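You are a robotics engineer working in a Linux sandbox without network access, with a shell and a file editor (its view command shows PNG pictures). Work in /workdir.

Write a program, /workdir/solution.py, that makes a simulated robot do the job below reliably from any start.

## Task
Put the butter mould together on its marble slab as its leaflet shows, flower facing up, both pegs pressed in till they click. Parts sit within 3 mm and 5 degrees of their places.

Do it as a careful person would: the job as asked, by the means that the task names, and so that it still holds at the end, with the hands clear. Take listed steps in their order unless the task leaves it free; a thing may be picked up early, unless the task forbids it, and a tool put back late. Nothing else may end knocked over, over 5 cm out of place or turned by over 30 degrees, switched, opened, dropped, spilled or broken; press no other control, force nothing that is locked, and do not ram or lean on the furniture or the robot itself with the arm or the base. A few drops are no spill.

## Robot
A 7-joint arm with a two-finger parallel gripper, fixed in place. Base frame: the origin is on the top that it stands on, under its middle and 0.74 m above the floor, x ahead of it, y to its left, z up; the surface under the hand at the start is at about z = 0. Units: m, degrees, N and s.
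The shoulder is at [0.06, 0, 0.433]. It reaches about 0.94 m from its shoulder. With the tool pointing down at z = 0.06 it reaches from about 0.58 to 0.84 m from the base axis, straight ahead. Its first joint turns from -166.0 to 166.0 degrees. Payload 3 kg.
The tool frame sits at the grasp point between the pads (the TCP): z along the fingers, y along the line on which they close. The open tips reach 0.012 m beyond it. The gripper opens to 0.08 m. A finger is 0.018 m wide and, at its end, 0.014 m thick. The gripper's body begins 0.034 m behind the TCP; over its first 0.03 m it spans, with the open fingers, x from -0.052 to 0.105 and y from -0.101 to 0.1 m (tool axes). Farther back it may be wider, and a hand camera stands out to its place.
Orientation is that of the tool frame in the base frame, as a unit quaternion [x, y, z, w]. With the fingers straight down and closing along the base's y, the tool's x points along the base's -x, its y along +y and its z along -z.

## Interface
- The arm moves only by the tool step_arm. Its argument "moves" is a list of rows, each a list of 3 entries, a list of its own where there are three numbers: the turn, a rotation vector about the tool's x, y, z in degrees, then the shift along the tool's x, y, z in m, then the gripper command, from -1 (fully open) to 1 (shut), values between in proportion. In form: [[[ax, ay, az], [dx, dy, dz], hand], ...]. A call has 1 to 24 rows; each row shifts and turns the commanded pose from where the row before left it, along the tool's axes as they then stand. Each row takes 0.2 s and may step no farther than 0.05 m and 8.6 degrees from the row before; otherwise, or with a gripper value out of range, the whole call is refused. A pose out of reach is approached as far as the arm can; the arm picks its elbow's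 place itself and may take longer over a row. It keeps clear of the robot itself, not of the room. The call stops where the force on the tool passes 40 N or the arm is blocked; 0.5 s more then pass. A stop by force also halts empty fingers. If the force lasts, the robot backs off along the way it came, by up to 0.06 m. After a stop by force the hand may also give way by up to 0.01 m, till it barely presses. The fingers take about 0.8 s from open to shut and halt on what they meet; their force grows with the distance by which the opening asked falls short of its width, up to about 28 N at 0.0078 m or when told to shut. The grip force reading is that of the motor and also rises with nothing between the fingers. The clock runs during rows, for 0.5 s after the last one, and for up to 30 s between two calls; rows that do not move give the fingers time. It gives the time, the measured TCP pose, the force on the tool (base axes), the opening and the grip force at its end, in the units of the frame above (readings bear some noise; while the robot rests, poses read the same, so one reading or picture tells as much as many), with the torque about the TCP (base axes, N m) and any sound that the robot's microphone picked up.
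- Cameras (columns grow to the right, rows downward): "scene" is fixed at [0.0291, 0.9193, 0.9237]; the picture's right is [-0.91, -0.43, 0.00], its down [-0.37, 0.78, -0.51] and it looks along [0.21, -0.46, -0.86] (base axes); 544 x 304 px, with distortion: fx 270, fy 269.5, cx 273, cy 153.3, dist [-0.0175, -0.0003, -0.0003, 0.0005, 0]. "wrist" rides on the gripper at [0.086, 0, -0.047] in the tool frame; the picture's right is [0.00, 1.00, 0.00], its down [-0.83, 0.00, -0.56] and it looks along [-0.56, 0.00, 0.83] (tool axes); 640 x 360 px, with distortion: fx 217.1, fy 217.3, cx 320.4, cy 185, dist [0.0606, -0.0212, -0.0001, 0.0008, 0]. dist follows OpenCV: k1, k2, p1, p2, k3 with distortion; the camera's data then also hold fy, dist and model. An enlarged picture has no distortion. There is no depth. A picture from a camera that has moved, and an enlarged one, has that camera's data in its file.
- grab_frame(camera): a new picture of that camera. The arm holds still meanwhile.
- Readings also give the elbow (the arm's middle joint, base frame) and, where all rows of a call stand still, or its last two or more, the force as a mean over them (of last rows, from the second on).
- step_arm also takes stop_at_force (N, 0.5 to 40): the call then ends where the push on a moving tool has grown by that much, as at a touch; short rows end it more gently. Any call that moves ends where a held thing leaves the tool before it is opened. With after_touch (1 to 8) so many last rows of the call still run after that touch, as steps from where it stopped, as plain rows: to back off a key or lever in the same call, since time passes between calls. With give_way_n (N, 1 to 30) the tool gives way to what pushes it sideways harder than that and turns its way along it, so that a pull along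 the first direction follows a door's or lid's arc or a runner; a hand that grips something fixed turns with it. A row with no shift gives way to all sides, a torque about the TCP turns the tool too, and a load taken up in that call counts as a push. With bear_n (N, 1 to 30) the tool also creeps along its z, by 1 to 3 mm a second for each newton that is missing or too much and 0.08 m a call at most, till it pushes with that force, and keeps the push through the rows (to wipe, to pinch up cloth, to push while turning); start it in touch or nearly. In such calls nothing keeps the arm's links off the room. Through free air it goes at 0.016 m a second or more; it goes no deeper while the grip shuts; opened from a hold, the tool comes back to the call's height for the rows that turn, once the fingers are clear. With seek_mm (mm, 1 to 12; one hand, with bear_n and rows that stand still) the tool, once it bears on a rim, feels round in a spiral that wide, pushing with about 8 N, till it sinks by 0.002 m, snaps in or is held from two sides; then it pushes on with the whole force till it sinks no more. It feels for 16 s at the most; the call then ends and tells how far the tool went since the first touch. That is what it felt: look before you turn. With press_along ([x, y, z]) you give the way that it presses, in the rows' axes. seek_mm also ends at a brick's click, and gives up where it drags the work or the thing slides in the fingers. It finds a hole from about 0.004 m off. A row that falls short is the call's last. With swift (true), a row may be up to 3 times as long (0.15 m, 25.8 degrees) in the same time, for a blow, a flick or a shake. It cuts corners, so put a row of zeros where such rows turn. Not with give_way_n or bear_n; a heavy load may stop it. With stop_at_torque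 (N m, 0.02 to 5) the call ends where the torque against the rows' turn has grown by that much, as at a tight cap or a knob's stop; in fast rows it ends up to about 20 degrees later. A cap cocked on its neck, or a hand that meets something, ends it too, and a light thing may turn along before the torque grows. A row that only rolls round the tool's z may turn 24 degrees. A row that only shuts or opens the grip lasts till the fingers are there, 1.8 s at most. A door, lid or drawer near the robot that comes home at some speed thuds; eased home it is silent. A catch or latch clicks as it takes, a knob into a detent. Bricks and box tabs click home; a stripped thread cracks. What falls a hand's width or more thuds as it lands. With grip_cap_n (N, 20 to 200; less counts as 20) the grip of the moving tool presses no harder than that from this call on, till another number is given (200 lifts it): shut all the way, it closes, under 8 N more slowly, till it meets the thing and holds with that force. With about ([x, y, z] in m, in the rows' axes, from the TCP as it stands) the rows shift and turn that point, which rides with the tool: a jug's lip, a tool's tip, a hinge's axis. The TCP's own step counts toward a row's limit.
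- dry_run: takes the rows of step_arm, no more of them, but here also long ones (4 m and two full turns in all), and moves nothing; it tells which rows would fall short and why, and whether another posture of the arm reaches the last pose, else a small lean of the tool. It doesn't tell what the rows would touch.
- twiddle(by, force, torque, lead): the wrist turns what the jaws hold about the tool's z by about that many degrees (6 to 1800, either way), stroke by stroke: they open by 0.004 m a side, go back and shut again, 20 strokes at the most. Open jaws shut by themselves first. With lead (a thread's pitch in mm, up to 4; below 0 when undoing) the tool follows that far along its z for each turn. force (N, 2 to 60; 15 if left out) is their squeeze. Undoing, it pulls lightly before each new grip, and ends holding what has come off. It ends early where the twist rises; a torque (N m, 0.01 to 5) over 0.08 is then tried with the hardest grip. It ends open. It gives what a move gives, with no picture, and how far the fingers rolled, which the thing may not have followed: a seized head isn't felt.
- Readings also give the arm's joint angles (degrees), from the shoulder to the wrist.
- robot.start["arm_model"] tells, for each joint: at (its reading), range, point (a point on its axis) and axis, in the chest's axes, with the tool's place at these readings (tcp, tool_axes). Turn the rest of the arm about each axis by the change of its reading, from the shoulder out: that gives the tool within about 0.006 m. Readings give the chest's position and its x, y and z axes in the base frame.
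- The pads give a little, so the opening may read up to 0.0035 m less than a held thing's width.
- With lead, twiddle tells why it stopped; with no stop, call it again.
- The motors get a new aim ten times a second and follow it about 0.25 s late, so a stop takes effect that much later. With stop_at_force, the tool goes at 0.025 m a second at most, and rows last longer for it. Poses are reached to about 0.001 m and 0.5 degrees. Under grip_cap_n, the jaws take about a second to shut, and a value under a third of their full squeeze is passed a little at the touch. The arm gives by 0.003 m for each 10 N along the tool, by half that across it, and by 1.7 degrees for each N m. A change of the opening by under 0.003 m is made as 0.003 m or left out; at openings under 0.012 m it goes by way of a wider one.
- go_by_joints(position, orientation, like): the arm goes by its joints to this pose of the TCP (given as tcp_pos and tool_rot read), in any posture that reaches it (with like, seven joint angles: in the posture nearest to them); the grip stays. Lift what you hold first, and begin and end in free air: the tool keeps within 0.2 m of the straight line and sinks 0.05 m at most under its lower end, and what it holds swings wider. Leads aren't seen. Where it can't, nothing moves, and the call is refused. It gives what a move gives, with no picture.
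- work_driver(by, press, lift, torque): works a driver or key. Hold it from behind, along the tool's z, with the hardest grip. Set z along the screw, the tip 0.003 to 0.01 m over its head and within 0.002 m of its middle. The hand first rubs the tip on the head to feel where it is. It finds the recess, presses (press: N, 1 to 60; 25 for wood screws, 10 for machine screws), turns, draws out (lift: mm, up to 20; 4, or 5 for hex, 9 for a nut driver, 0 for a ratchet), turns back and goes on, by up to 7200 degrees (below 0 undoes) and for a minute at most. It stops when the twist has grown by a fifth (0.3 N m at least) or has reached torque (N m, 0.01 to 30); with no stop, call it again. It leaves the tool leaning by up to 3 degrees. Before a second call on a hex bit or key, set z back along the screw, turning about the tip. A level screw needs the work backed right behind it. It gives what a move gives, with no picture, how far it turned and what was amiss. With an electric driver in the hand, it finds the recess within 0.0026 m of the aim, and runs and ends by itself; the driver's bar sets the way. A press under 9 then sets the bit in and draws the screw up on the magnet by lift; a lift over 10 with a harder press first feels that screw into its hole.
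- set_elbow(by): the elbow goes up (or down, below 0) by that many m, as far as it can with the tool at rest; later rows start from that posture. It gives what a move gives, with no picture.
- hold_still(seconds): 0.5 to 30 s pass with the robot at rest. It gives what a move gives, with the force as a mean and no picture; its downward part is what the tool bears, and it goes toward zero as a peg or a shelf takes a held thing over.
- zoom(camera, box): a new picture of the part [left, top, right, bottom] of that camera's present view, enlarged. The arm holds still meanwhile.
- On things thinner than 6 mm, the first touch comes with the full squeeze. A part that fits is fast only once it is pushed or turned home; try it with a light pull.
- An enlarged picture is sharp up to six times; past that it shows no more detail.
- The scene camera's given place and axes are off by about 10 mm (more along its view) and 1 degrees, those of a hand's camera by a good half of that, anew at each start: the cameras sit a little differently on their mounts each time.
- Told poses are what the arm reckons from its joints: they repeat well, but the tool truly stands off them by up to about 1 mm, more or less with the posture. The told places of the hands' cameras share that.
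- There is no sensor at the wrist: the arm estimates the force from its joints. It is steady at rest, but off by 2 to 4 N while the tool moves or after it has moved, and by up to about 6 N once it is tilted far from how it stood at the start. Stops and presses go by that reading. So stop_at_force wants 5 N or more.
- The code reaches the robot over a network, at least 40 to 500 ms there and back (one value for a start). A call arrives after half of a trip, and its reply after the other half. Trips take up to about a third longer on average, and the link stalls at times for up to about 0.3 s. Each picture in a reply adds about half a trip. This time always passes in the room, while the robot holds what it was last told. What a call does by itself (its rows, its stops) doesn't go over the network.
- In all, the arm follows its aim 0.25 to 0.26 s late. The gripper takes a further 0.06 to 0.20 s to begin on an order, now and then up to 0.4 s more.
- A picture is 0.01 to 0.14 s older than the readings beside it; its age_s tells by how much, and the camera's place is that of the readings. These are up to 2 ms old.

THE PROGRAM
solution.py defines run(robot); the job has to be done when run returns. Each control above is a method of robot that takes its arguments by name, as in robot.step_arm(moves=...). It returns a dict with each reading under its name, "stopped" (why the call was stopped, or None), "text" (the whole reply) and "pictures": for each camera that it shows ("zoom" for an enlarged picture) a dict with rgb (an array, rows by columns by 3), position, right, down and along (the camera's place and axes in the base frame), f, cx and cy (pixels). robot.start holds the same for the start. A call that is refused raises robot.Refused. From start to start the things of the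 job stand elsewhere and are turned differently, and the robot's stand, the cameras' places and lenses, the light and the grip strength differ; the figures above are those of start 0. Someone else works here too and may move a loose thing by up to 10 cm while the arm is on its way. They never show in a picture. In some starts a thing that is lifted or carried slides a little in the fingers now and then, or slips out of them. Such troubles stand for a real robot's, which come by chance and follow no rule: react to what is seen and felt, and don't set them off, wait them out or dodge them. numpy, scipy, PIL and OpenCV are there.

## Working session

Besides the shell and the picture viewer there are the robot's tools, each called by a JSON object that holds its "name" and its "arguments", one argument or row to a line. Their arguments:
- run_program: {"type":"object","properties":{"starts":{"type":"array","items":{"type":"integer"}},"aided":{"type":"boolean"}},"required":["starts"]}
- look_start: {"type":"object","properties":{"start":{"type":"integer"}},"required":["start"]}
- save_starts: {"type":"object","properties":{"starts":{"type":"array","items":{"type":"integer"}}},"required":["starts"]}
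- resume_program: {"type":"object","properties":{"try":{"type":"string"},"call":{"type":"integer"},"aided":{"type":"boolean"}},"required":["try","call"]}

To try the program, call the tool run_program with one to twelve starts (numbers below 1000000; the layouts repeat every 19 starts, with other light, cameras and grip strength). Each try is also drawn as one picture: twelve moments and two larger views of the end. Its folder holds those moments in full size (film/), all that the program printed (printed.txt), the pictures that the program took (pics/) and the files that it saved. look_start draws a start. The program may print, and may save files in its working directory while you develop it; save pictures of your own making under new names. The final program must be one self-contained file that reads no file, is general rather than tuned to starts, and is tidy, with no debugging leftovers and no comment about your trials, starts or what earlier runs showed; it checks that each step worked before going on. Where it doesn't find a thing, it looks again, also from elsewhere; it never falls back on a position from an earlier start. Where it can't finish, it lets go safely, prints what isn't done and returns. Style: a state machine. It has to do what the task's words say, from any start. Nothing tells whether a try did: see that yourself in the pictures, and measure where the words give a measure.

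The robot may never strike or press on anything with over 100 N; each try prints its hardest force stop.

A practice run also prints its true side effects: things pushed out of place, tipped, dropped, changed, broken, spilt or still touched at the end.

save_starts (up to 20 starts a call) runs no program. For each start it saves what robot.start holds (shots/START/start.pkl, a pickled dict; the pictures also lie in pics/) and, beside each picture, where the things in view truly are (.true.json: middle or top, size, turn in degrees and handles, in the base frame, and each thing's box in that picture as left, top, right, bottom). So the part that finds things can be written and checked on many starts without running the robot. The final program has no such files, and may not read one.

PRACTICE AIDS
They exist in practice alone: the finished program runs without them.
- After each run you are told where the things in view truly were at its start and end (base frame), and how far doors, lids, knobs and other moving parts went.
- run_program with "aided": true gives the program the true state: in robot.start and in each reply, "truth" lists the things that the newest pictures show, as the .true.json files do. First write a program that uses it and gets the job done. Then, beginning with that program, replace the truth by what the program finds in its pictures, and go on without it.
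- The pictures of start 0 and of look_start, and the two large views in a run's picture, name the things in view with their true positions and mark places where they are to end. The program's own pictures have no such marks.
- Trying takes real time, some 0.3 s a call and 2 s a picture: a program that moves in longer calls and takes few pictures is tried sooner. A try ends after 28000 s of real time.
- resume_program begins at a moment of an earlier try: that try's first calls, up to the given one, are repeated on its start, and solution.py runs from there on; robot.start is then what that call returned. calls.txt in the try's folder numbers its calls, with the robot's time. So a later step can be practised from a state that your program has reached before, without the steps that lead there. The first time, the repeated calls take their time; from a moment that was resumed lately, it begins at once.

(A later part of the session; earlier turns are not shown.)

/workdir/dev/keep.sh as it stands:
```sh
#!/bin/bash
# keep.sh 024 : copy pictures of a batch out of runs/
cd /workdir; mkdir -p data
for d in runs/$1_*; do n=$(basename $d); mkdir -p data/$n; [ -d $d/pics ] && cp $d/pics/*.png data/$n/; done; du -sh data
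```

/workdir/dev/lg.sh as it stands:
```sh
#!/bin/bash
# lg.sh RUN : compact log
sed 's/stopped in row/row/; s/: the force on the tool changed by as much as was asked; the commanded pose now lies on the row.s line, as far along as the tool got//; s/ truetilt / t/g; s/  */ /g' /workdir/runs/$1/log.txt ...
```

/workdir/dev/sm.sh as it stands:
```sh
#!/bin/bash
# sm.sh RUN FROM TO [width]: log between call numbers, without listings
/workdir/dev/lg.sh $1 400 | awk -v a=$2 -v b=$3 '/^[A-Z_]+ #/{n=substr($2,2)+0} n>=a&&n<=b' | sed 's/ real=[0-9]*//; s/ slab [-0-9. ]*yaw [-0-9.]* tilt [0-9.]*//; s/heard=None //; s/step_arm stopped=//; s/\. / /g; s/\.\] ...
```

{"name": "run_program", "arguments": {
  "starts": [152,153,155,157,159,161,164,165,167,168,170],
  "aided": true
}}

```text
start 152: the program ran to its end; ended at 707 s after 337 calls; force stops 1, the hardest at 40 N; side effects: none; picture: runs/038_start152/film.png
truly, at the start (base frame, m): grooved marble slab middle [0.262, 0.477, 0.012], turned -96.0 degrees; long mould board middle [0.296, 0.751, 0.047], turned -97.0 degrees; short mould board middle [0.243, 0.813, 0.043], turned -97.0 degrees; walnut yoke middle [0.28, 0.18, 0.022], turned -90.0 degrees; long mould board middle [0.356, 0.744, 0.047], turned 83.0 degrees; short mould board middle [0.23, 0.704, 0.043], turned -97.0 degrees; walnut yoke middle [0.304, 0.099, 0.018], turned -160.0 degrees; carved flower print middle [0.26, 0.277, 0.015], turned -90.0 degrees; butter plunger middle [0.355, 0.277, 0.054], turned -90.0 degrees; boxwood peg middle [0.37, 0.18, 0.06], turned 180.0 degrees; boxwood peg middle [0.37, 0.13, 0.06], turned 180.0 degrees; mould parts board middle [0.31, 0.225, 0.017], turned -90.0 degrees; butter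 mould leaflet middle [0.542, 0.503, 0.133], turned -93.0 degrees
truly, at the end (base frame, m): grooved marble slab middle [0.262, 0.477, 0.012], turned -96.0 degrees; long mould board middle [0.228, 0.481, 0.055], turned -96.0 degrees; short mould board middle [0.256, 0.418, 0.059], turned 174.0 degrees; walnut yoke middle [0.271, 0.559, 0.086], turned -96.0 degrees; long mould board middle [0.296, 0.474, 0.055], turned 84.0 degrees; short mould board middle [0.268, 0.537, 0.059], turned 174.0 degrees; walnut yoke middle [0.254, 0.396, 0.086], turned -96.0 degrees; butter plunger middle [0.262, 0.479, 0.08], turned -96.0 degrees; boxwood peg middle [0.254, 0.396, 0.069], turned 169.0 degrees; boxwood peg middle [0.271, 0.559, 0.069], turned -148.0 degrees; butter mould leaflet middle [0.542, 0.503, 0.133], turned -93.0 degrees; mould board rack middle [0.296, 0.751, 0.009], turned -97.0 degrees; mould parts board middle [0.31, 0.225, 0.017], turned -90.0 degrees
grip: the fingers did not close squarely on the flower print
calls 337 sim 706.4 real 2658 cpu 231 MB 284 setbacks 1

start 153: the program ran to its end; ended at 740 s after 344 calls; force stops 0; side effects: none; picture: runs/038_start153/film.png
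truly, at the start (base frame, m): grooved marble slab middle [0.253, 0.133, 0.012], turned -87.0 degrees; long mould board middle [0.242, 0.396, 0.047], turned -92.0 degrees; short mould board middle [0.184, 0.453, 0.043], turned -92.0 degrees; walnut yoke middle [0.219, -0.163, 0.022], turned -90.0 degrees; long mould board middle [0.302, 0.395, 0.047], turned 88.0 degrees; short mould board middle [0.181, 0.343, 0.043], turned -92.0 degrees; walnut yoke middle [0.219, -0.213, 0.022], turned -90.0 degrees; carved flower print middle [0.199, -0.066, 0.015], turned -90.0 degrees; butter plunger middle [0.294, -0.066, 0.054], turned -90.0 degrees; boxwood peg middle [0.309, -0.163, 0.06], turned -180.0 degrees; boxwood peg middle [0.309, -0.213, 0.06], turned -180.0 degrees; butter mould leaflet middle [0.486, 0.121, 0.133], turned -89.0 degrees; teal swim shorts middle [0.495, -0.321, 0.031], its own corners (two of the hem, then the upper outer ends) [[0.452, -0.289, 0.001], [0.481, -0.401, 0.001], [0.528, -0.363, 0.004], [0.549, -0.328, 0.001]], the middle of its top edge [0.605, -0.344, 0.02], 24% lying open; mould parts board middle [0.249, -0.118, 0.017], turned -90.0 degrees
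truly, at the end (base frame, m): grooved marble slab middle [0.253, 0.133, 0.012], turned -87.0 degrees; long mould board middle [0.219, 0.131, 0.055], turned -87.0 degrees; short mould board middle [0.249, 0.193, 0.059], turned -177.0 degrees; walnut yoke middle [0.258, 0.051, 0.086], turned -87.0 degrees; long mould board middle [0.287, 0.135, 0.055], turned 93.0 degrees; short mould board middle [0.256, 0.074, 0.059], turned -177.0 degrees; walnut yoke middle [0.248, 0.215, 0.086], turned -87.0 degrees; butter plunger middle [0.253, 0.133, 0.08], turned 93.0 degrees; boxwood peg middle [0.248, 0.215, 0.069], turned -156.0 degrees; boxwood peg middle [0.258, 0.051, 0.069], turned -178.0 degrees; butter mould leaflet middle [0.486, 0.121, 0.133], turned -89.0 degrees; mould board rack middle [0.242, 0.396, 0.009], turned -92.0 degrees; yellow t-shirt middle [0.498, 0.589, 0.032], its own corners (two of the hem, then the upper outer ends) [[0.419, 0.584, 0.001], [0.491, 0.593, 0.001], [0.548, 0.491, 0.001], [0.444, 0.666, 0.001]], the middle of its top edge [0.582, 0.567, 0.005], 20% lying open
bring: the part slipped out of the fingers
calls 344 sim 739.7 real 2747 cpu 252 MB 282 setbacks 1

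start 155: the program ran to its end; ended at 571 s after 292 calls; force stops 1, the hardest at 41 N; side effects: none; picture: runs/038_start155/film.png
truly, at the start (base frame, m): grooved marble slab middle [0.325, -0.078, 0.012], turned -128.0 degrees; long mould board middle [0.54, 0.101, 0.047], turned -134.0 degrees; short mould board middle [0.536, 0.183, 0.043], turned -134.0 degrees; walnut yoke middle [0.113, -0.283, 0.022], turned -135.0 degrees; long mould board middle [0.583, 0.059, 0.047], turned 46.0 degrees; short mould board middle [0.459, 0.104, 0.043], turned -134.0 degrees; walnut yoke middle [0.078, -0.318, 0.022], turned -135.0 degrees; carved flower print middle [0.168, -0.2, 0.015], turned -135.0 degrees; butter plunger middle [0.235, -0.267, 0.054], turned -135.0 degrees; boxwood peg middle [0.177, -0.346, 0.06], turned 135.0 degrees; boxwood peg middle [0.141, -0.382, 0.06], turned 135.0 degrees; butter mould leaflet middle [0.49, -0.269, 0.133], turned -138.0 degrees; mould parts board middle [0.166, -0.272, 0.017], turned -135.0 degrees
truly, at the end (base frame, m): grooved marble slab middle [0.325, -0.078, 0.012], turned -128.0 degrees; long mould board middle [0.298, -0.058, 0.055], turned -128.0 degrees; short mould board middle [0.363, -0.031, 0.059], turned 142.0 degrees; walnut yoke middle [0.275, -0.143, 0.086], turned -128.0 degrees; long mould board middle [0.352, -0.099, 0.055], turned 52.0 degrees; short mould board middle [0.289, -0.126, 0.059], turned 142.0 degrees; walnut yoke middle [0.376, -0.014, 0.086], turned -128.0 degrees; carved flower print middle [0.325, -0.078, 0.027], turned -128.0 degrees; butter plunger middle [0.325, -0.079, 0.08], turned -128.0 degrees; boxwood peg middle [0.376, -0.014, 0.069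], turned 140.0 degrees; boxwood peg middle [0.275, -0.143, 0.069], turned 161.0 degrees; butter mould leaflet middle [0.49, -0.269, 0.133], turned -138.0 degrees; mould board rack middle [0.54, 0.101, 0.009], turned -134.0 degrees; mould parts board middle [0.166, -0.272, 0.017], turned -135.0 degrees
calls 292 sim 570.4 real 2261 cpu 187 MB 285 setbacks 0

start 157: the program ran to its end; ended at 752 s after 352 calls; force stops 0; side effects: none; picture: runs/038_start157/film.png
truly, at the start (base frame, m): grooved marble slab middle [0.292, 0.175, 0.012], turned -87.0 degrees; long mould board middle [0.298, 0.442, 0.047], turned -90.0 degrees; short mould board middle [0.238, 0.497, 0.043], turned -90.0 degrees; walnut yoke middle [0.28, -0.12, 0.022], turned -90.0 degrees; long mould board middle [0.358, 0.442, 0.047], turned 90.0 degrees; short mould board middle [0.238, 0.387, 0.043], turned -90.0 degrees; walnut yoke middle [0.28, -0.17, 0.022], turned -90.0 degrees; carved flower print middle [0.26, -0.023, 0.015], turned -90.0 degrees; butter plunger middle [0.355, -0.023, 0.054], turned -90.0 degrees; boxwood peg middle [0.37, -0.12, 0.06], turned 180.0 degrees; boxwood peg middle [0.37, -0.17, 0.06], turned 180.0 degrees; butter mould leaflet middle [0.544, 0.162, 0.133], turned -91.0 degrees; mould parts board middle [0.31, -0.075, 0.017], turned -90.0 degrees; teal swim shorts middle [0.545, -0.271, 0.031], its own corners (two of the hem, then the upper outer ends) [[0.502, -0.239, 0.001], [0.531, -0.351, 0.001], [0.578, -0.313, 0.004], [0.599, -0.278, 0.001]], the middle of its top edge [0.655, -0.294, 0.02], 24% lying open
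truly, at the end (base frame, m): grooved marble slab middle [0.292, 0.175, 0.012], turned -87.0 degrees; long mould board middle [0.257, 0.174, 0.055], turned -88.0 degrees; short mould board middle [0.289, 0.235, 0.059], turned -177.0 degrees; walnut yoke middle [0.295, 0.093, 0.086], turned -88.0 degrees; long mould board middle [0.325, 0.176, 0.055], turned 92.0 degrees; short mould board middle [0.294, 0.115, 0.059], turned -178.0 degrees; walnut yoke middle [0.288, 0.257, 0.086], turned -88.0 degrees; butter plunger middle [0.291, 0.175, 0.08], turned -87.0 degrees; boxwood peg middle [0.295, 0.093, 0.069], turned -180.0 degrees; boxwood peg middle [0.288, 0.257, 0.069], turned -176.0 degrees; butter mould leaflet middle [0.544, 0.162, 0.133], turned -91.0 degrees; mould board rack middle [0.297, 0.442, 0.009], turned -90.0 degrees; mould parts board middle [0.31, -0.075, 0.017], turned -90.0 degrees
bring: the part slipped out of the fingers
bring: the part slipped out of the fingers
calls 352 sim 751.8 real 2832 cpu 236 MB 284 setbacks 1

start 159: the program ran to its end; ended at 570 s after 291 calls; force stops 0; side effects: none; picture: runs/038_start159/film.png
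truly, at the start (base frame, m): grooved marble slab middle [0.329, 0.185, 0.012], turned 90.0 degrees; long mould board middle [0.3, 0.461, 0.047], turned -93.0 degrees; short mould board middle [0.243, 0.519, 0.043], turned -93.0 degrees; walnut yoke middle [0.28, -0.12, 0.022], turned -90.0 degrees; long mould board middle [0.36, 0.458, 0.047], turned 87.0 degrees; short mould board middle [0.237, 0.409, 0.043], turned -93.0 degrees; walnut yoke middle [0.28, -0.17, 0.022], turned -90.0 degrees; carved flower print middle [0.26, -0.023, 0.015], turned -90.0 degrees; butter plunger middle [0.399, -0.033, 0.054], turned 92.0 degrees; boxwood peg middle [0.37, -0.12, 0.06], turned 180.0 degrees; boxwood peg middle [0.37, -0.17, 0.06], turned 180.0 degrees; butter mould leaflet middle [0.54, 0.18, 0.133], turned -90.0 degrees; mould parts board middle [0.31, -0.075, 0.017], turned -90.0 degrees; mould board rack middle [0.3, 0.461, 0.009], turned -93.0 degrees
truly, at the end (base frame, m): grooved marble slab middle [0.329, 0.185, 0.012], turned 90.0 degrees; long mould board middle [0.295, 0.184, 0.055], turned -90.0 degrees; short mould board middle [0.329, 0.245, 0.059], turned -180.0 degrees; walnut yoke middle [0.33, 0.102, 0.086], turned -90.0 degrees; long mould board middle [0.363, 0.184, 0.055], turned 90.0 degrees; short mould board middle [0.329, 0.124, 0.059], turned 0.0 degrees; walnut yoke middle [0.329, 0.267, 0.086], turned -90.0 degrees; butter plunger middle [0.33, 0.185, 0.08], turned 90.0 degrees; boxwood peg middle [0.33, 0.103, 0.069], turned -111.0 degrees; boxwood peg middle [0.329, 0.267, 0.069], turned -168.0 degrees; butter mould leaflet middle [0.54, 0.18, 0.133], turned -90.0 degrees; mould board rack middle [0.3, 0.461, 0.009], turned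 -93.0 degrees; mould parts board middle [0.31, -0.075, 0.017], turned -90.0 degrees
calls 291 sim 569.9 real 2283 cpu 174 MB 287 setbacks 0

start 161: the program ran to its end; ended at 811 s after 384 calls; force stops 1, the hardest at 40 N; side effects: none; picture: runs/038_start161/film.png
truly, at the start (base frame, m): grooved marble slab middle [0.303, -0.123, 0.012], turned 38.0 degrees; long mould board middle [0.495, 0.082, 0.047], turned -130.0 degrees; short mould board middle [0.485, 0.162, 0.043], turned -130.0 degrees; walnut yoke middle [0.078, -0.318, 0.022], turned -135.0 degrees; long mould board middle [0.541, 0.043, 0.047], turned 50.0 degrees; short mould board middle [0.414, 0.078, 0.043], turned -130.0 degrees; walnut yoke middle [0.042, -0.354, 0.022], turned -135.0 degrees; carved flower print middle [0.132, -0.235, 0.015], turned -135.0 degrees; butter plunger middle [0.232, -0.322, 0.054], turned 45.0 degrees; boxwood peg middle [0.141, -0.382, 0.06], turned 135.0 degrees; boxwood peg middle [0.106, -0.417, 0.06], turned 135.0 degrees; mould board rack middle [0.495, 0.082, 0.009], turned -130.0 degrees; butter mould leaflet middle [0.474, -0.29, 0.133], turned -135.0 degrees; yellow t-shirt middle [0.804, 0.029, 0.032], its own corners (two of the hem, then the upper outer ends) [[0.745, 0.082, 0.001], [0.802, 0.037, 0.001], [0.77, -0.075, 0.001], [0.82, 0.122, 0.001]], the middle of its top edge [0.848, -0.046, 0.005], 20% lying open
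truly, at the end (base frame, m): grooved marble slab middle [0.303, -0.123, 0.012], turned 38.0 degrees; long mould board middle [0.281, -0.096, 0.055], turned -142.0 degrees; short mould board middle [0.254, -0.16, 0.059], turned -52.0 degrees; walnut yoke middle [0.368, -0.073, 0.086], turned -142.0 degrees; long mould board middle [0.323, -0.15, 0.055], turned 38.0 degrees; short mould board middle [0.349, -0.086, 0.059], turned 128.0 degrees; walnut yoke middle [0.238, -0.173, 0.086], turned -142.0 degrees; butter plunger middle [0.302, -0.123, 0.08], turned 37.0 degrees; boxwood peg middle [0.368, -0.073, 0.069], turned 160.0 degrees; boxwood peg middle [0.238, -0.173, 0.069], turned -110.0 degrees; butter mould leaflet middle [0.474, -0.29, 0.133], turned -135.0 degrees; mould board rack middle [0.495, 0.082, 0.009], turned -130.0 degrees; mould parts board middle [0.131, -0.308, 0.017], turned -135.0 degrees
bring: the part slipped out of the fingers
bring: the part slipped out of the fingers
bring: the part slipped out of the fingers
bring: the part slipped out of the fingers
calls 384 sim 810.2 real 2990 cpu 271 MB 287 setbacks 1

start 164: the program ran to its end; ended at 584 s after 311 calls; force stops 0; side effects: none; picture: runs/038_start164/film.png
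truly, at the start (base frame, m): grooved marble slab middle [0.311, 0.179, 0.012], turned -85.0 degrees; long mould board middle [0.312, 0.437, 0.047], turned -89.0 degrees; short mould board middle [0.251, 0.491, 0.043], turned -89.0 degrees; walnut yoke middle [0.28, -0.12, 0.022], turned -90.0 degrees; long mould board middle [0.372, 0.437, 0.047], turned 91.0 degrees; short mould board middle [0.253, 0.381, 0.043], turned -89.0 degrees; walnut yoke middle [0.28, -0.17, 0.022], turned -90.0 degrees; carved flower print middle [0.26, -0.023, 0.015], turned -90.0 degrees; butter plunger middle [0.399, -0.028, 0.054], turned -85.0 degrees; boxwood peg middle [0.37, -0.12, 0.06], turned 180.0 degrees; boxwood peg middle [0.37, -0.17, 0.06], turned 180.0 degrees; butter mould leaflet middle [0.537, 0.275, 0.133], turned -89.0 degrees; mould parts board middle [0.31, -0.075, 0.017], turned -90.0 degrees; teal swim shorts middle [0.545, -0.271, 0.031], its own corners (two of the hem, then the upper outer ends) [[0.502, -0.239, 0.001], [0.531, -0.351, 0.001], [0.578, -0.313, 0.004], [0.599, -0.278, 0.001]], the middle of its top edge [0.655, -0.294, 0.02], 24% lying open
truly, at the end (base frame, m): grooved marble slab middle [0.311, 0.179, 0.012], turned -86.0 degrees; long mould board middle [0.277, 0.176, 0.055], turned -85.0 degrees; short mould board middle [0.306, 0.239, 0.059], turned -175.0 degrees; walnut yoke middle [0.318, 0.098, 0.086], turned -86.0 degrees; long mould board middle [0.345, 0.182, 0.055], turned 94.0 degrees; short mould board middle [0.315, 0.12, 0.059], turned -175.0 degrees; walnut yoke middle [0.305, 0.261, 0.086], turned -86.0 degrees; butter plunger middle [0.311, 0.179, 0.08], turned -85.0 degrees; boxwood peg middle [0.318, 0.098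, 0.069], turned 177.0 degrees; boxwood peg middle [0.305, 0.261, 0.069], turned -134.0 degrees; butter mould leaflet middle [0.537, 0.275, 0.133], turned -89.0 degrees; mould parts board middle [0.31, -0.075, 0.017], turned -90.0 degrees; mould board rack middle [0.31, 0.436, 0.009], turned -90.0 degrees
bring: the part slipped out of the fingers
calls 311 sim 584.0 real 2304 cpu 188 MB 287 setbacks 1

start 165: the program ran to its end; ended at 761 s after 370 calls; force stops 0; side effects: none; picture: runs/038_start165/film.png
truly, at the start (base frame, m): grooved marble slab middle [0.314, -0.124, 0.012], turned -137.0 degrees; long mould board middle [0.491, 0.053, 0.047], turned -135.0 degrees; short mould board middle [0.488, 0.134, 0.043], turned -135.0 degrees; walnut yoke middle [0.078, -0.318, 0.022], turned -135.0 degrees; long mould board middle [0.534, 0.011, 0.047], turned 45.0 degrees; short mould board middle [0.41, 0.057, 0.043], turned -135.0 degrees; walnut yoke middle [0.031, -0.381, 0.018], turned -22.0 degrees; carved flower print middle [0.132, -0.235, 0.015], turned -135.0 degrees; butter plunger middle [0.199, -0.303, 0.054], turned -135.0 degrees; boxwood peg middle [0.141, -0.382, 0.06], turned 135.0 degrees; boxwood peg middle [0.106, -0.417, 0.06], turned 135.0 degrees; butter mould leaflet middle [0.42, -0.34, 0.133], turned -137.0 degrees; mould board rack middle [0.491, 0.053, 0.009], turned -135.0 degrees
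truly, at the end (base frame, m): grooved marble slab middle [0.314, -0.124, 0.012], turned -137.0 degrees; long mould board middle [0.291, -0.099, 0.055], turned -137.0 degrees; short mould board middle [0.358, -0.082, 0.059], turned 134.0 degrees; walnut yoke middle [0.374, -0.067, 0.086], turned -137.0 degrees; long mould board middle [0.338, -0.148, 0.055], turned 43.0 degrees; short mould board middle [0.271, -0.165, 0.059], turned 134.0 degrees; walnut yoke middle [0.255, -0.18, 0.086], turned 44.0 degrees; butter plunger middle [0.314, -0.123, 0.08], turned -137.0 degrees; boxwood peg middle [0.254, -0.18, 0.069], turned 168.0 degrees; boxwood peg middle [0.374, -0.067, 0.069], turned 135.0 degrees; butter mould leaflet middle [0.42, -0.34, 0.133], turned -137.0 degrees; mould board rack middle [0.491, 0.053, 0.009], turned -135.0 degrees; mould parts board middle [0.131, -0.308, 0.017], turned -135.0 degrees
grip: the fingers did not close squarely on the flower print
inspect: a flower print is not in its place
calls 370 sim 761.0 real 2863 cpu 301 MB 288 setbacks 1

start 167: the program ran to its end; ended at 560 s after 290 calls; force stops 0; side effects: none; picture: runs/038_start167/film.png
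truly, at the start (base frame, m): grooved marble slab middle [0.293, -0.131, 0.012], turned 133.0 degrees; long mould board middle [0.502, 0.085, 0.047], turned -145.0 degrees; short mould board middle [0.512, 0.166, 0.043], turned -145.0 degrees; walnut yoke middle [0.078, -0.318, 0.022], turned -135.0 degrees; long mould board middle [0.536, 0.036, 0.047], turned 35.0 degrees; short mould board middle [0.422, 0.103, 0.043], turned -145.0 degrees; walnut yoke middle [0.042, -0.354, 0.022], turned -135.0 degrees; carved flower print middle [0.132, -0.235, 0.015], turned -135.0 degrees; butter plunger middle [0.24, -0.278, 0.054], turned 163.0 degrees; boxwood peg middle [0.141, -0.382, 0.06], turned 135.0 degrees; boxwood peg middle [0.106, -0.417, 0.06], turned 135.0 degrees; teal swim shorts middle [0.159, -0.612, 0.031], its own corners (two of the hem, then the upper outer ends) [[0.151, -0.559, 0.001], [0.092, -0.659, 0.001], [0.153, -0.665, 0.004], [0.191, -0.655, 0.001]], the middle of its top edge [0.22, -0.706, 0.02], 24% lying open; mould parts board middle [0.131, -0.308, 0.017], turned -135.0 degrees; butter mould leaflet middle [0.474, -0.29, 0.133], turned -135.0 degrees
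truly, at the end (base frame, m): grooved marble slab middle [0.293, -0.131, 0.012], turned 133.0 degrees; long mould board middle [0.318, -0.108, 0.055], turned 133.0 degrees; short mould board middle [0.334, -0.176, 0.059], turned -137.0 degrees; walnut yoke middle [0.237, -0.071, 0.086], turned 133.0 degrees; long mould board middle [0.268, -0.155, 0.055], turned -47.0 degrees; short mould board middle [0.252, -0.088, 0.059], turned -137.0 degrees; walnut yoke middle [0.349, -0.191, 0.086], turned -47.0 degrees; butter plunger middle [0.293, -0.133, 0.08], turned 133.0 degrees; boxwood peg middle [0.349, -0.191, 0.069], turned 146.0 degrees; boxwood peg middle [0.237, -0.071, 0.069], turned 178.0 degrees; butter mould leaflet middle [0.474, -0.29, 0.133], turned -135.0 degrees; mould parts board middle [0.131, -0.308, 0.017], turned -135.0 degrees; mould board rack middle [0.502, 0.085, 0.009], turned -145.0 degrees
calls 290 sim 559.7 real 2147 cpu 187 MB 282 setbacks 0

start 168: the program ran to its end; ended at 640 s after 305 calls; force stops 0; side effects: none; picture: runs/038_start168/film.png
truly, at the start (base frame, m): grooved marble slab middle [0.346, -0.086, 0.012], turned -135.0 degrees; long mould board middle [0.521, 0.09, 0.047], turned -139.0 degrees; short mould board middle [0.523, 0.171, 0.043], turned -139.0 degrees; walnut yoke middle [0.113, -0.283, 0.022], turned -135.0 degrees; long mould board middle [0.561, 0.045, 0.047], turned 41.0 degrees; short mould board middle [0.44, 0.099, 0.043], turned -139.0 degrees; walnut yoke middle [0.074, -0.351, 0.018], turned -86.0 degrees; carved flower print middle [0.168, -0.2, 0.015], turned -135.0 degrees; butter plunger middle [0.252, -0.267, 0.054], turned 32.0 degrees; boxwood peg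 middle [0.177, -0.346, 0.06], turned 135.0 degrees; boxwood peg middle [0.141, -0.382, 0.06], turned 135.0 degrees; butter mould leaflet middle [0.522, -0.249, 0.133], turned -131.0 degrees; mould board rack middle [0.521, 0.09, 0.009], turned -139.0 degrees; yellow t-shirt middle [0.84, 0.064, 0.032], its own corners (two of the hem, then the upper outer ends) [[0.78, 0.117, 0.001], [0.837, 0.072, 0.001], [0.805, -0.04, 0.001], [0.855, 0.158, 0.001]], the middle of its top edge [0.883, -0.011, 0.005], 20% lying open
truly, at the end (base frame, m): grooved marble slab middle [0.346, -0.086, 0.012], turned -135.0 degrees; long mould board middle [0.322, -0.062, 0.055], turned -135.0 degrees; short mould board middle [0.388, -0.043, 0.059], turned 135.0 degrees; walnut yoke middle [0.288, -0.145, 0.086], turned -135.0 degrees; long mould board middle [0.37, -0.11, 0.055], turned 45.0 degrees; short mould board middle [0.303, -0.128, 0.059], turned 135.0 degrees; walnut yoke middle [0.404, -0.028, 0.086], turned -135.0 degrees; butter plunger middle [0.346, -0.086, 0.08], turned 45.0 degrees; boxwood peg middle [0.288, -0.144, 0.069], turned 154.0 degrees; boxwood peg middle [0.404, -0.028, 0.069], turned 174.0 degrees; butter mould leaflet middle [0.522, -0.249, 0.133], turned -131.0 degrees; mould board rack middle [0.521, 0.09, 0.009], turned -139.0 degrees; mould parts board middle [0.166, -0.272, 0.017], turned -135.0 degrees
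calls 305 sim 640.1 real 2460 cpu 191 MB 284 setbacks 0

start 170: the program ran to its end; ended at 690 s after 360 calls; force stops 1, the hardest at 50 N; side effects: none; picture: runs/038_start170/film.png
truly, at the start (base frame, m): grooved marble slab middle [0.279, -0.048, 0.012], turned 124.0 degrees; long mould board middle [0.45, 0.102, 0.047], turned -128.0 degrees; short mould board middle [0.437, 0.182, 0.043], turned -128.0 degrees; walnut yoke middle [0.045, -0.269, 0.022], turned -138.0 degrees; long mould board middle [0.498, 0.065, 0.047], turned 52.0 degrees; short mould board middle [0.369, 0.095, 0.043], turned -128.0 degrees; walnut yoke middle [0.001, -0.31, 0.022], turned 45.0 degrees; carved flower print middle [0.105, -0.19, 0.015], turned -138.0 degrees; butter plunger middle [0.185, -0.27, 0.054], turned -127.0 degrees; boxwood peg middle [0.105, -0.337, 0.06], turned 132.0 degrees; boxwood peg middle [0.068, -0.37, 0.06], turned 132.0 degrees; butter mould leaflet middle [0.418, -0.278, 0.133], turned -136.0 degrees; mould board rack middle [0.45, 0.102, 0.009], turned -128.0 degrees; yellow t-shirt middle [0.769, 0.064, 0.032], its own corners (two of the hem, then the upper outer ends) [[0.71, 0.117, 0.001], [0.767, 0.072, 0.001], [0.734, -0.04, 0.001], [0.784, 0.158, 0.001]], the middle of its top edge [0.812, -0.011, 0.005], 20% lying open
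truly, at the end (base frame, m): grooved marble slab middle [0.279, -0.048, 0.012], turned 124.0 degrees; long mould board middle [0.308, -0.029, 0.055], turned 125.0 degrees; short mould board middle [0.313, -0.098, 0.059], turned -146.0 degrees; walnut yoke middle [0.233, 0.019, 0.086], turned 125.0 degrees; long mould board middle [0.252, -0.068, 0.055], turned -55.0 degrees; short mould board middle [0.246, 0.001, 0.059], turned -146.0 degrees; walnut yoke middle [0.326, -0.116, 0.086], turned 124.0 degrees; butter plunger middle [0.279, -0.049, 0.08], turned -56.0 degrees; boxwood peg middle [0.233, 0.019, 0.069], turned -174.0 degrees; boxwood peg middle [0.326, -0.116, 0.069], turned -136.0 degrees; butter mould leaflet middle [0.418, -0.278, 0.133], turned -136.0 degrees; mould board rack middle [0.45, 0.102, 0.009], turned -128.0 degrees; mould parts board middle [0.099, -0.262, 0.017], turned -138.0 degrees
grip: the flower print is out of reach
grip: the flower print is out of reach
calls 360 sim 689.3 real 2707 cpu 207 MB 287 setbacks 1
```

```bash
cd /workdir; dev/keep.sh 038; cd dev; for r in 152 155 161 170; do echo "== $r"; grep -n "40 N\|force on the tool\|!!\|REFUSED\|dry_run" ../runs/038_start$r/log.txt | cut -c1-260 | head -20; done
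```

```text
3.9G	data
== 152
36:   #50 step_arm stopped=stopped in row 13: the force on the tool changed by as much as was asked; the commanded pose now lies on the row's line, as far along as the tool got heard=None f=[-1.2, -0.3, 1.1] tcp=[259.8 318.8  34.4] w=76.0 q=[ 63.  36.  -5. 146
37:   #51 step_arm stopped=stopped in row 2: the force on the tool changed by as much as was asked; the commanded pose now lies on the row's line, as far along as the tool got heard=None f=[-0.3, -0.6, 0.3] tcp=[259.9 318.9  34.2] w=76.0 q=[ 64.  36.  -6. 146.
38:   !! grip: the fingers did not close squarely on the flower print
58:   #68 step_arm stopped=stopped in row 9: the force on the tool changed by as much as was asked; the commanded pose now lies on the row's line, as far along as the tool got heard=None f=[-1.1, -0.4, 0.6] tcp=[293.1 264.9  36.6] w=0.0 q=[  50.   36.   -3.  1
155:   #198 step_arm stopped=stopped in row 2: the force on the tool changed by as much as was asked; the commanded pose now lies on the row's line, as far along as the tool got heard=None f=[2.0, -0.4, -0.7] tcp=[254.7 418.6  82.5] w=9.9 q=[ 64.  32.  -0. 134
237:   #283 step_arm stopped=stopped in row 24: the force on the tool changed by as much as was asked; the commanded pose now lies on the row's line, as far along as the tool got heard=snap f=[0.2, -0.5, 4.3] tcp=[252.9 395.5 133.4] w=0.0 q=[  62.   21.    1. 
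256:   #310 step_arm stopped=stopped in row 22: the force on the tool passed its limit at 40 N (the readings are from after the stop); the commanded pose is now the measured one heard=snap f=[-0.1, -1.7, 1.6] tcp=[270.6 559.6 133.2] w=0.0 q=[ 68.  36.   1. 115
276:cost {'step_arm': [115, 1166, 442], 'go_by_joints': [85, 650, 265], 'grab_frame': [36, 112, 0], 'zoom': [77, 217, 0], 'dry_run': [24, 40, 0]}
== 155
43:   #65 step_arm stopped=stopped in row 4: the force on the tool changed by as much as was asked; the commanded pose now lies on the row's line, as far along as the tool got heard=None f=[1.2, 0.3, 0.5] tcp=[ 305.2 -103.1   40.4] w=53.3 q=[  -3.   34.   -9. 
62:   #94 step_arm stopped=stopped in row 5: the force on the tool changed by as much as was asked; the commanded pose now lies on the row's line, as far along as the tool got heard=None f=[1.4, -0.9, -0.5] tcp=[ 351.7 -100.1   82. ] w=11.8 q=[-17.  26.  -4. 1
82:   #121 step_arm stopped=stopped in row 5: the force on the tool changed by as much as was asked; the commanded pose now lies on the row's line, as far along as the tool got heard=None f=[0.9, 0.1, -1.6] tcp=[298.3 -58.5  80.7] w=11.8 q=[ -2.  23. -14. 162.
100:   #141 step_arm stopped=stopped in row 2: the force on the tool changed by as much as was asked; the commanded pose now lies on the row's line, as far along as the tool got heard=None f=[0.7, 0.1, -0.2] tcp=[371.  -37.2  82. ] w=10.0 q=[ -8.  26.   1. 164
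121:   #164 step_arm stopped=stopped in row 3: the force on the tool changed by as much as was asked; the commanded pose now lies on the row's line, as far along as the tool got heard=None f=[1.1, -1.0, -1.3] tcp=[ 289.4 -126.2   81.9] w=10.0 q=[-24.  22.  -2.
196:   #236 step_arm stopped=stopped in row 23: the force on the tool changed by as much as was asked; the commanded pose now lies on the row's line, as far along as the tool got heard=snap f=[0.4, 0.2, 1.1] tcp=[377.4 -14.8 133.3] w=0.0 q=[ -3.  12.   0. 168.
216:   #265 step_arm stopped=stopped in row 23: the force on the tool passed its limit at 41 N (the readings are from after the stop); the commanded pose is now the measured one heard=snap f=[0.0, -0.9, 0.2] tcp=[ 271.4 -142.7  135.5] w=0.0 q=[ -37.    8.    3
228:   #283 step_arm stopped=stopped in row 24: the force on the tool changed by as much as was asked; the commanded pose now lies on the row's line, as far along as the tool got heard=None f=[1.4, -0.7, 0.2] tcp=[325.2 -78.8 113.1] w=24.8 q=[ -26.   15.    9.
237:cost {'go_by_joints': [75, 566, 220], 'grab_frame': [31, 91, 0], 'zoom': [66, 181, 0], 'step_arm': [100, 987, 351], 'dry_run': [20, 18, 0]}
== 161
61:   #88 step_arm stopped=stopped in row 5: the force on the tool changed by as much as was asked; the commanded pose now lies on the row's line, as far along as the tool got heard=None f=[0.7, 0.8, -0.8] tcp=[ 323.9 -149.1   80.9] w=11.9 q=[ -38.   28.   18.
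81:   #115 step_arm stopped=stopped in row 5: the force on the tool passed its limit at 40 N (the readings are from after the stop); the commanded pose is now the measured one heard=None f=[-0.4, 0.3, 2.2] tcp=[280.9 -97.1  81.7] w=11.9 q=[-36.  22.   7. 161. 
97:   !! bring: the part slipped out of the fingers
119:   #151 step_arm stopped=stopped in row 2: the force on the tool changed by as much as was asked; the commanded pose now lies on the row's line, as far along as the tool got heard=None f=[-1.6, 2.6, 14.0] tcp=[349.  -85.4  81.7] w=9.9 q=[-24.  24.  11. 161
135:   !! bring: the part slipped out of the fingers
153:   #181 step_arm stopped=stopped in row 13: the force on the tool changed by as much as was asked; the commanded pose now lies on the row's line, as far along as the tool got heard=None f=[1.6, 0.1, -1.5] tcp=[391.4 349.3  50.9] w=69.0 q=[  37.   48.    3.
162:   !! bring: the part slipped out of the fingers
180:   #211 step_arm stopped=stopped in row 13: the force on the tool changed by as much as was asked; the commanded pose now lies on the row's line, as far along as the tool got heard=None f=[2.1, -0.3, -0.3] tcp=[387.6 342.1  58.3] w=62.2 q=[ 22.  53.   5. 1
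192:   #233 step_arm stopped=stopped in row 2: the force on the tool changed by as much as was asked; the commanded pose now lies on the row's line, as far along as the tool got heard=None f=[0.1, 0.6, -1.4] tcp=[ 254.  -159.3   82.4] w=9.9 q=[-44.  22.   4. 1
209:   !! bring: the part slipped out of the fingers
286:   #325 step_arm stopped=stopped in row 24: the force on the tool changed by as much as was asked; the commanded pose now lies on the row's line, as far along as the tool got heard=snap f=[-0.7, 1.6, 0.3] tcp=[367.8 -72.7 133.4] w=0.0 q=[-12.  12.   1. 168
307:   #355 step_arm stopped=stopped in row 24: the force on the tool changed by as much as was asked; the commanded pose now lies on the row's line, as far along as the tool got heard=snap f=[0.6, 0.4, 2.7] tcp=[ 242.6 -172.1  134.5] w=0.0 q=[ -87.   20.   21
327:cost {'go_by_joints': [106, 795, 308], 'grab_frame': [32, 96, 0], 'zoom': [83, 224, 0], 'step_arm': [133, 1323, 502], 'dry_run': [30, 37, 0]}
== 170
34:   #50 dry_run would fall short: row 1 (row 1: the arm would meet the robot's body; short by 0.007 m and 0.0 degrees; no clear posture reaches the last pose from here; it does with the tool turned by [11.0, 10.0, 3.0] degrees about the base axes)
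35:   !! grip: the flower print is out of reach
41:   #57 dry_run would fall short: row 1 (row 1: the arm would meet the robot's body; short by 0.007 m and 0.0 degrees; no clear posture reaches the last pose from here; it does with the tool turned by [1.0, 15.0, 2.0] degrees about the base axes)
42:   !! grip: the flower print is out of reach
50:   #66 go_by_joints REFUSED it found no way there; nothing moved [ -78.   20.  -27.  157. -134.  -20.  -12.] [-63.  11.  -7. 168. -65. -11. -85.]
56:   #76 step_arm stopped=stopped in row 5: the force on the tool changed by as much as was asked; the commanded pose now lies on the row's line, as far along as the tool got heard=None f=[0.8, -0.3, -1.4] tcp=[302.7 -81.4  42.3] w=53.4 q=[ -34.   35.   12.  
57:   #77 step_arm stopped=stopped in row 2: the force on the tool changed by as much as was asked; the commanded pose now lies on the row's line, as far along as the tool got heard=None f=[0.6, -0.1, -1.6] tcp=[302.6 -81.5  42.1] w=53.4 q=[ -34.   35.   12.  
63:   #84 step_arm stopped=stopped in row 5: the force on the tool changed by as much as was asked; the commanded pose now lies on the row's line, as far along as the tool got heard=None f=[0.8, 0.2, -1.0] tcp=[301.7 -80.3  38.5] w=53.4 q=[ -34.   36.   12.  1
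81:   #107 step_arm stopped=stopped in row 5: the force on the tool changed by as much as was asked; the commanded pose now lies on the row's line, as far along as the tool got heard=None f=[0.4, 0.1, -0.4] tcp=[307.1 -27.8  81.4] w=12.1 q=[-23.  23.  16. 164.
94:   #120 go_by_joints REFUSED it found no way there; nothing moved [ -17.    3.   -3.  153.  -89.    6. -110.] [ -19.  -21.  -27.  167. -140.  -16.  -26.]
101:   #132 step_arm stopped=stopped in row 5: the force on the tool changed by as much as was asked; the commanded pose now lies on the row's line, as far along as the tool got heard=None f=[3.5, -3.9, 0.5] tcp=[251.7 -67.6  84.7] w=12.1 q=[ -34.   30.   -6. 
102:   #133 step_arm stopped=stopped in row 2: the force on the tool changed by as much as was asked; the commanded pose now lies on the row's line, as far along as the tool got heard=None f=[4.7, -1.7, -0.5] tcp=[251.3 -67.7  84.8] w=12.1 q=[ -34.   30.   -6.
110:   #143 step_arm stopped=stopped in row 5: the force on the tool changed by as much as was asked; the commanded pose now lies on the row's line, as far along as the tool got heard=None f=[0.6, -0.6, -2.1] tcp=[250.6 -66.5  86.9] w=12.1 q=[ -38.   28.   -3.
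111:   #144 step_arm stopped=stopped in row 3: the force on the tool changed by as much as was asked; the commanded pose now lies on the row's line, as far along as the tool got heard=None f=[1.2, -1.1, -1.1] tcp=[251.  -67.3  84.9] w=12.1 q=[ -38.   29.   -3.
119:   #154 step_arm stopped=stopped in row 5: the force on the tool changed by as much as was asked; the commanded pose now lies on the row's line, as far along as the tool got heard=None f=[1.4, -0.7, 4.8] tcp=[250.3 -65.6  85. ] w=12.1 q=[ -42.   28.    1. 
120:   #155 step_arm stopped=stopped in row 2: the force on the tool changed by as much as was asked; the commanded pose now lies on the row's line, as far along as the tool got heard=None f=[1.5, -0.7, 0.7] tcp=[250.2 -65.5  85. ] w=12.1 q=[ -42.   28.    1. 
128:   #165 step_arm stopped=stopped in row 5: the force on the tool changed by as much as was asked; the commanded pose now lies on the row's line, as far along as the tool got heard=None f=[0.7, -0.6, -0.4] tcp=[251.2 -66.8  81.2] w=12.1 q=[ -46.   29.    5.
149:   #192 step_arm stopped=stopped in row 2: the force on the tool changed by as much as was asked; the commanded pose now lies on the row's line, as far along as the tool got heard=None f=[1.3, -0.1, -0.8] tcp=[321.  -92.   88.6] w=10.0 q=[ -5.  22. -14. 16
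168:   #212 step_arm stopped=stopped in row 2: the force on the tool changed by as much as was asked; the commanded pose now lies on the row's line, as far along as the tool got heard=None f=[1.8, 0.6, 7.0] tcp=[245.5   1.2  87.9] w=10.0 q=[ 17.  22.  -7. 164.
204:   #247 go_by_joints REFUSED it found no way there; nothing moved [ -79.   28.   -6.  154.  136.   13. -173.] [ -61.  -11.  -12.  167.  148.  -19. -109.]
```

```bash
cd /workdir/dev; ./sm.sh 038_start165 40 150 190 | grep -v '^ \(peg\|yoke\|plunger\|long board\|short board\)' | head -80
```

```text
 plan flower print cost 4.6 hold [-40 0 19.5] tilt 10 w 54 drop 0 seat q [-101 39 16 162 14 -13 -146] [ -8 35 -14 151 121 20 -184]
APPROACH #41 t=117
 flower print 132.0 -234.6 8.3 yaw 44.9 tilt 0.3 [err [0 0.4 0.3] -0 t0]
 #49 row 13 f=[-0.9, -1.5, 0.8] tcp=[ 103.3 -264.9 35.5] w=76.0 q=[-102 37 15 163 7 -12 -142]
 #50 row 2 f=[-0.8, -1.6, 0.6] tcp=[ 103.4 -265.4 35.3] w=76.0 q=[-102 37 15 163 6 -12 -141]
 !! grip: the fingers did not close squarely on the flower print
SEARCH #52 t=157
 flower print 132.5 -234.6 8.1 yaw -135.0 tilt 1.4 [err [0.6 0.3 0.1] -0 t0]
MAKE_ROOM #59 t=167
 plan flower print cost 0.0 hold [-0.1 -0.4 26 ] tilt 0 w 0 drop 0.0 rest 88.1 -227.6 8.1 yaw -135.0 tilt 1.4 q [-109 39 16 151 -131 13 -70] [-116 39 14 151 -138 13 -72]
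APPROACH #59 t=167
 flower print 132.5 -235.0 8.1 yaw -134.9 tilt 0.4 [err [0.5 0.1 0.1] 0 t0]
DRAG #66 t=208
 #68 row 11 f=[1.5, -0.3, 6.4] tcp=[ 132.8 -234.7 34.5] w=0.0 q=[-48 38 -10 148 144 10 55]
SEARCH #70 t=218
 flower print 90.6 -226.4 7.9 yaw 48.1 tilt 0.4 [err [ 0.7 0.6 -0.1] 0 t0]
 plan flower print cost 3.8 hold [-15 0 19.5] tilt 20 w 54 drop 2 seat q [-112 38 21 161 31 -1 -172] [ -22 33 -5 152 118 24 -188]
APPROACH #78 t=230
 flower print 90.9 -225.9 8.0 yaw 48.1 tilt 0.2 [err [0.9 1.1 0 ] 0 t0]
 width 53.2 q [-113 39 21 161 27 -2 -170]
ALIGN #89 t=279
 #91 sup 0.55 0.84 d0.05 off [-6.4 -0.5 28.4] [-0.1 6.7 -1.2] hold [-11.4 -0.5 20.3] 26.4 [err [-2.9 -2.4 -1.8] -1 t2] [err [ 0.9 1.8 -0.1] 0 t0]
 #94 sup 0.51 0.68 d0.08 off [ 0.2 0.2 10.4] [-0.3 0.2 0.3] hold [-11.4 -0.4 20.4] 26.5 [err [-3.2 -2 -2.6] -1 t5] [err [ 0.8 1.7 -0 ] 0 t0]
INSERT #94 t=284
 ends [ 0 -0.3 0.3] q [ -24 32 -7 153 113 32 -187]
 check flower print [ 5.1 -0.2 2.5] 2.5 0.78 200 -78 ASTRAY
INSPECT #98 t=291
 #100 posture off [ -29.2 -8.9 3.2 164.6 1.2 24.3 -178 ] [ -23.9 -8.8 -2.9 164.3 -1.1 24.8 -176.7]
 check flower print [ 5.5 -0 1.5] 2.3 0.8 259 64 ASTRAY
 !! inspect: a flower print is not in its place
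 plan flower print cost 2.9 hold [30 0 17.5] tilt 2 w 54 drop 2 seat q [-17 38 -7 162 -18 -21 -50] [-12 38 -12 162 -22 -20 -44]
APPROACH #105 t=304
 flower print 318.2 -119.0 21.9 yaw 43.9 tilt 2.0 [err [ 0 0.8 -0.1] -0 t2]
 width 53.4 q [-17 37 -7 162 -17 -21 -51]
ALIGN #115 t=319
 #117 sup 0.76 0.94 d1.60 off [ 0.9 -0.4 30.3] [-0.3 -0.4 -0.1] hold [29.8 0.1 17.3] 0.4 [err [0.2 0.6 0.1] -0 t1] [err [ 0.3 1.3 -0.2] 0 t0]
 #121 sup 0.76 0.83 d0.18 off [ 0.1 49.7 30.5] [-0.1 -0.5 -0 ] hold [29.8 0 17.3] 0.4 [err [0.6 0.8 0.3] -0 t1] [err [ 0.4 1.3 -0.2] -0 t0]
 #125 sup 0.76 0.98 d1.45 off [ 1.1 -0.1 9.7] [-0.4 0.1 -0.1] hold [29.8 -0 17.3] 0.3 [err [ 0.2 1.2 -0.6] 0 t0] [err [ 0.4 1.4 -0.3] 0 t0]
 #128 sup 0.77 0.98 d1.45 off [ 0.5 -0.1 10.8] [ 0.1 -0.3 -0.1] hold [29.8 0 17.3] 0.4 [err [-0.3 0.6 -0.4] -0 t1] [err [ 0.3 1.4 -0.1] 0 t0]
INSERT #128 t=332
 ends [-0.2 0.3 -0.1] q [-11 38 -14 161 -25 -20 -42]
 check flower print [0.2 0.4 0 ] 0.3 0.83 197 195 
 plan long board cost 0.9 hold [ 0 0 66] tilt 0 w 12 drop 0.0 seat q [ 2 34 -0 137 1 9 -44] [-28 26 1 164 1 -10 -72]
APPROACH #132 t=339
 width 12.0 q [ 1 34 0 137 -0 9 -43]
 #141 posture off [-28.1 13.8 0.4 168 1.1 -1.8 -72 ] [-29.5 13.8 -0.1 167.8 -5.1 -1.5 -67.6]
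ALIGN #142 t=355
 #144 sup 0.85 0.88 d0.41 off [ 1.7 -0.8 44.4] [-0.2 -0.1 -0 ] hold [-0.5 0.1 66.6] 0.1 [err [ 0.2 0.8 -0.8] 0 t0] [err [ 1.8 2.4 -0.1] 0 t0]
 #148 sup 0.84 0.75 d0.25 off [ -0.4 -51.1 45.2] [-0.3 -0 -0.1] hold [-0.4 0.1 66.6] 0.2 [err [-0.4 0.6 -0.3] 0 t0] [err [ 0 0.9 -0.5] 0 t0]
 #152 sup 0.82 0.80 d0.18 off [-0 -0.1 25.2] [-0.2 -0.1 -0 ] hold [-0.5 0.1 66.6] 0.1 [err [-0.4 0.6 -0.8] 0 t0] [err [ 0.5 1.3 -0.1] 0 t0]
 #155 sup 0.82 0.76 d0.15 off [-0.1 0.2 12.1] [ 0.2 0.1 -0 ] hold [-0.5 0.1 66.6] 0.1 [err [-0.3 0.3 -0.1] 0 t0] [err [ 0.5 1.2 -0.2] 0 t0]
```

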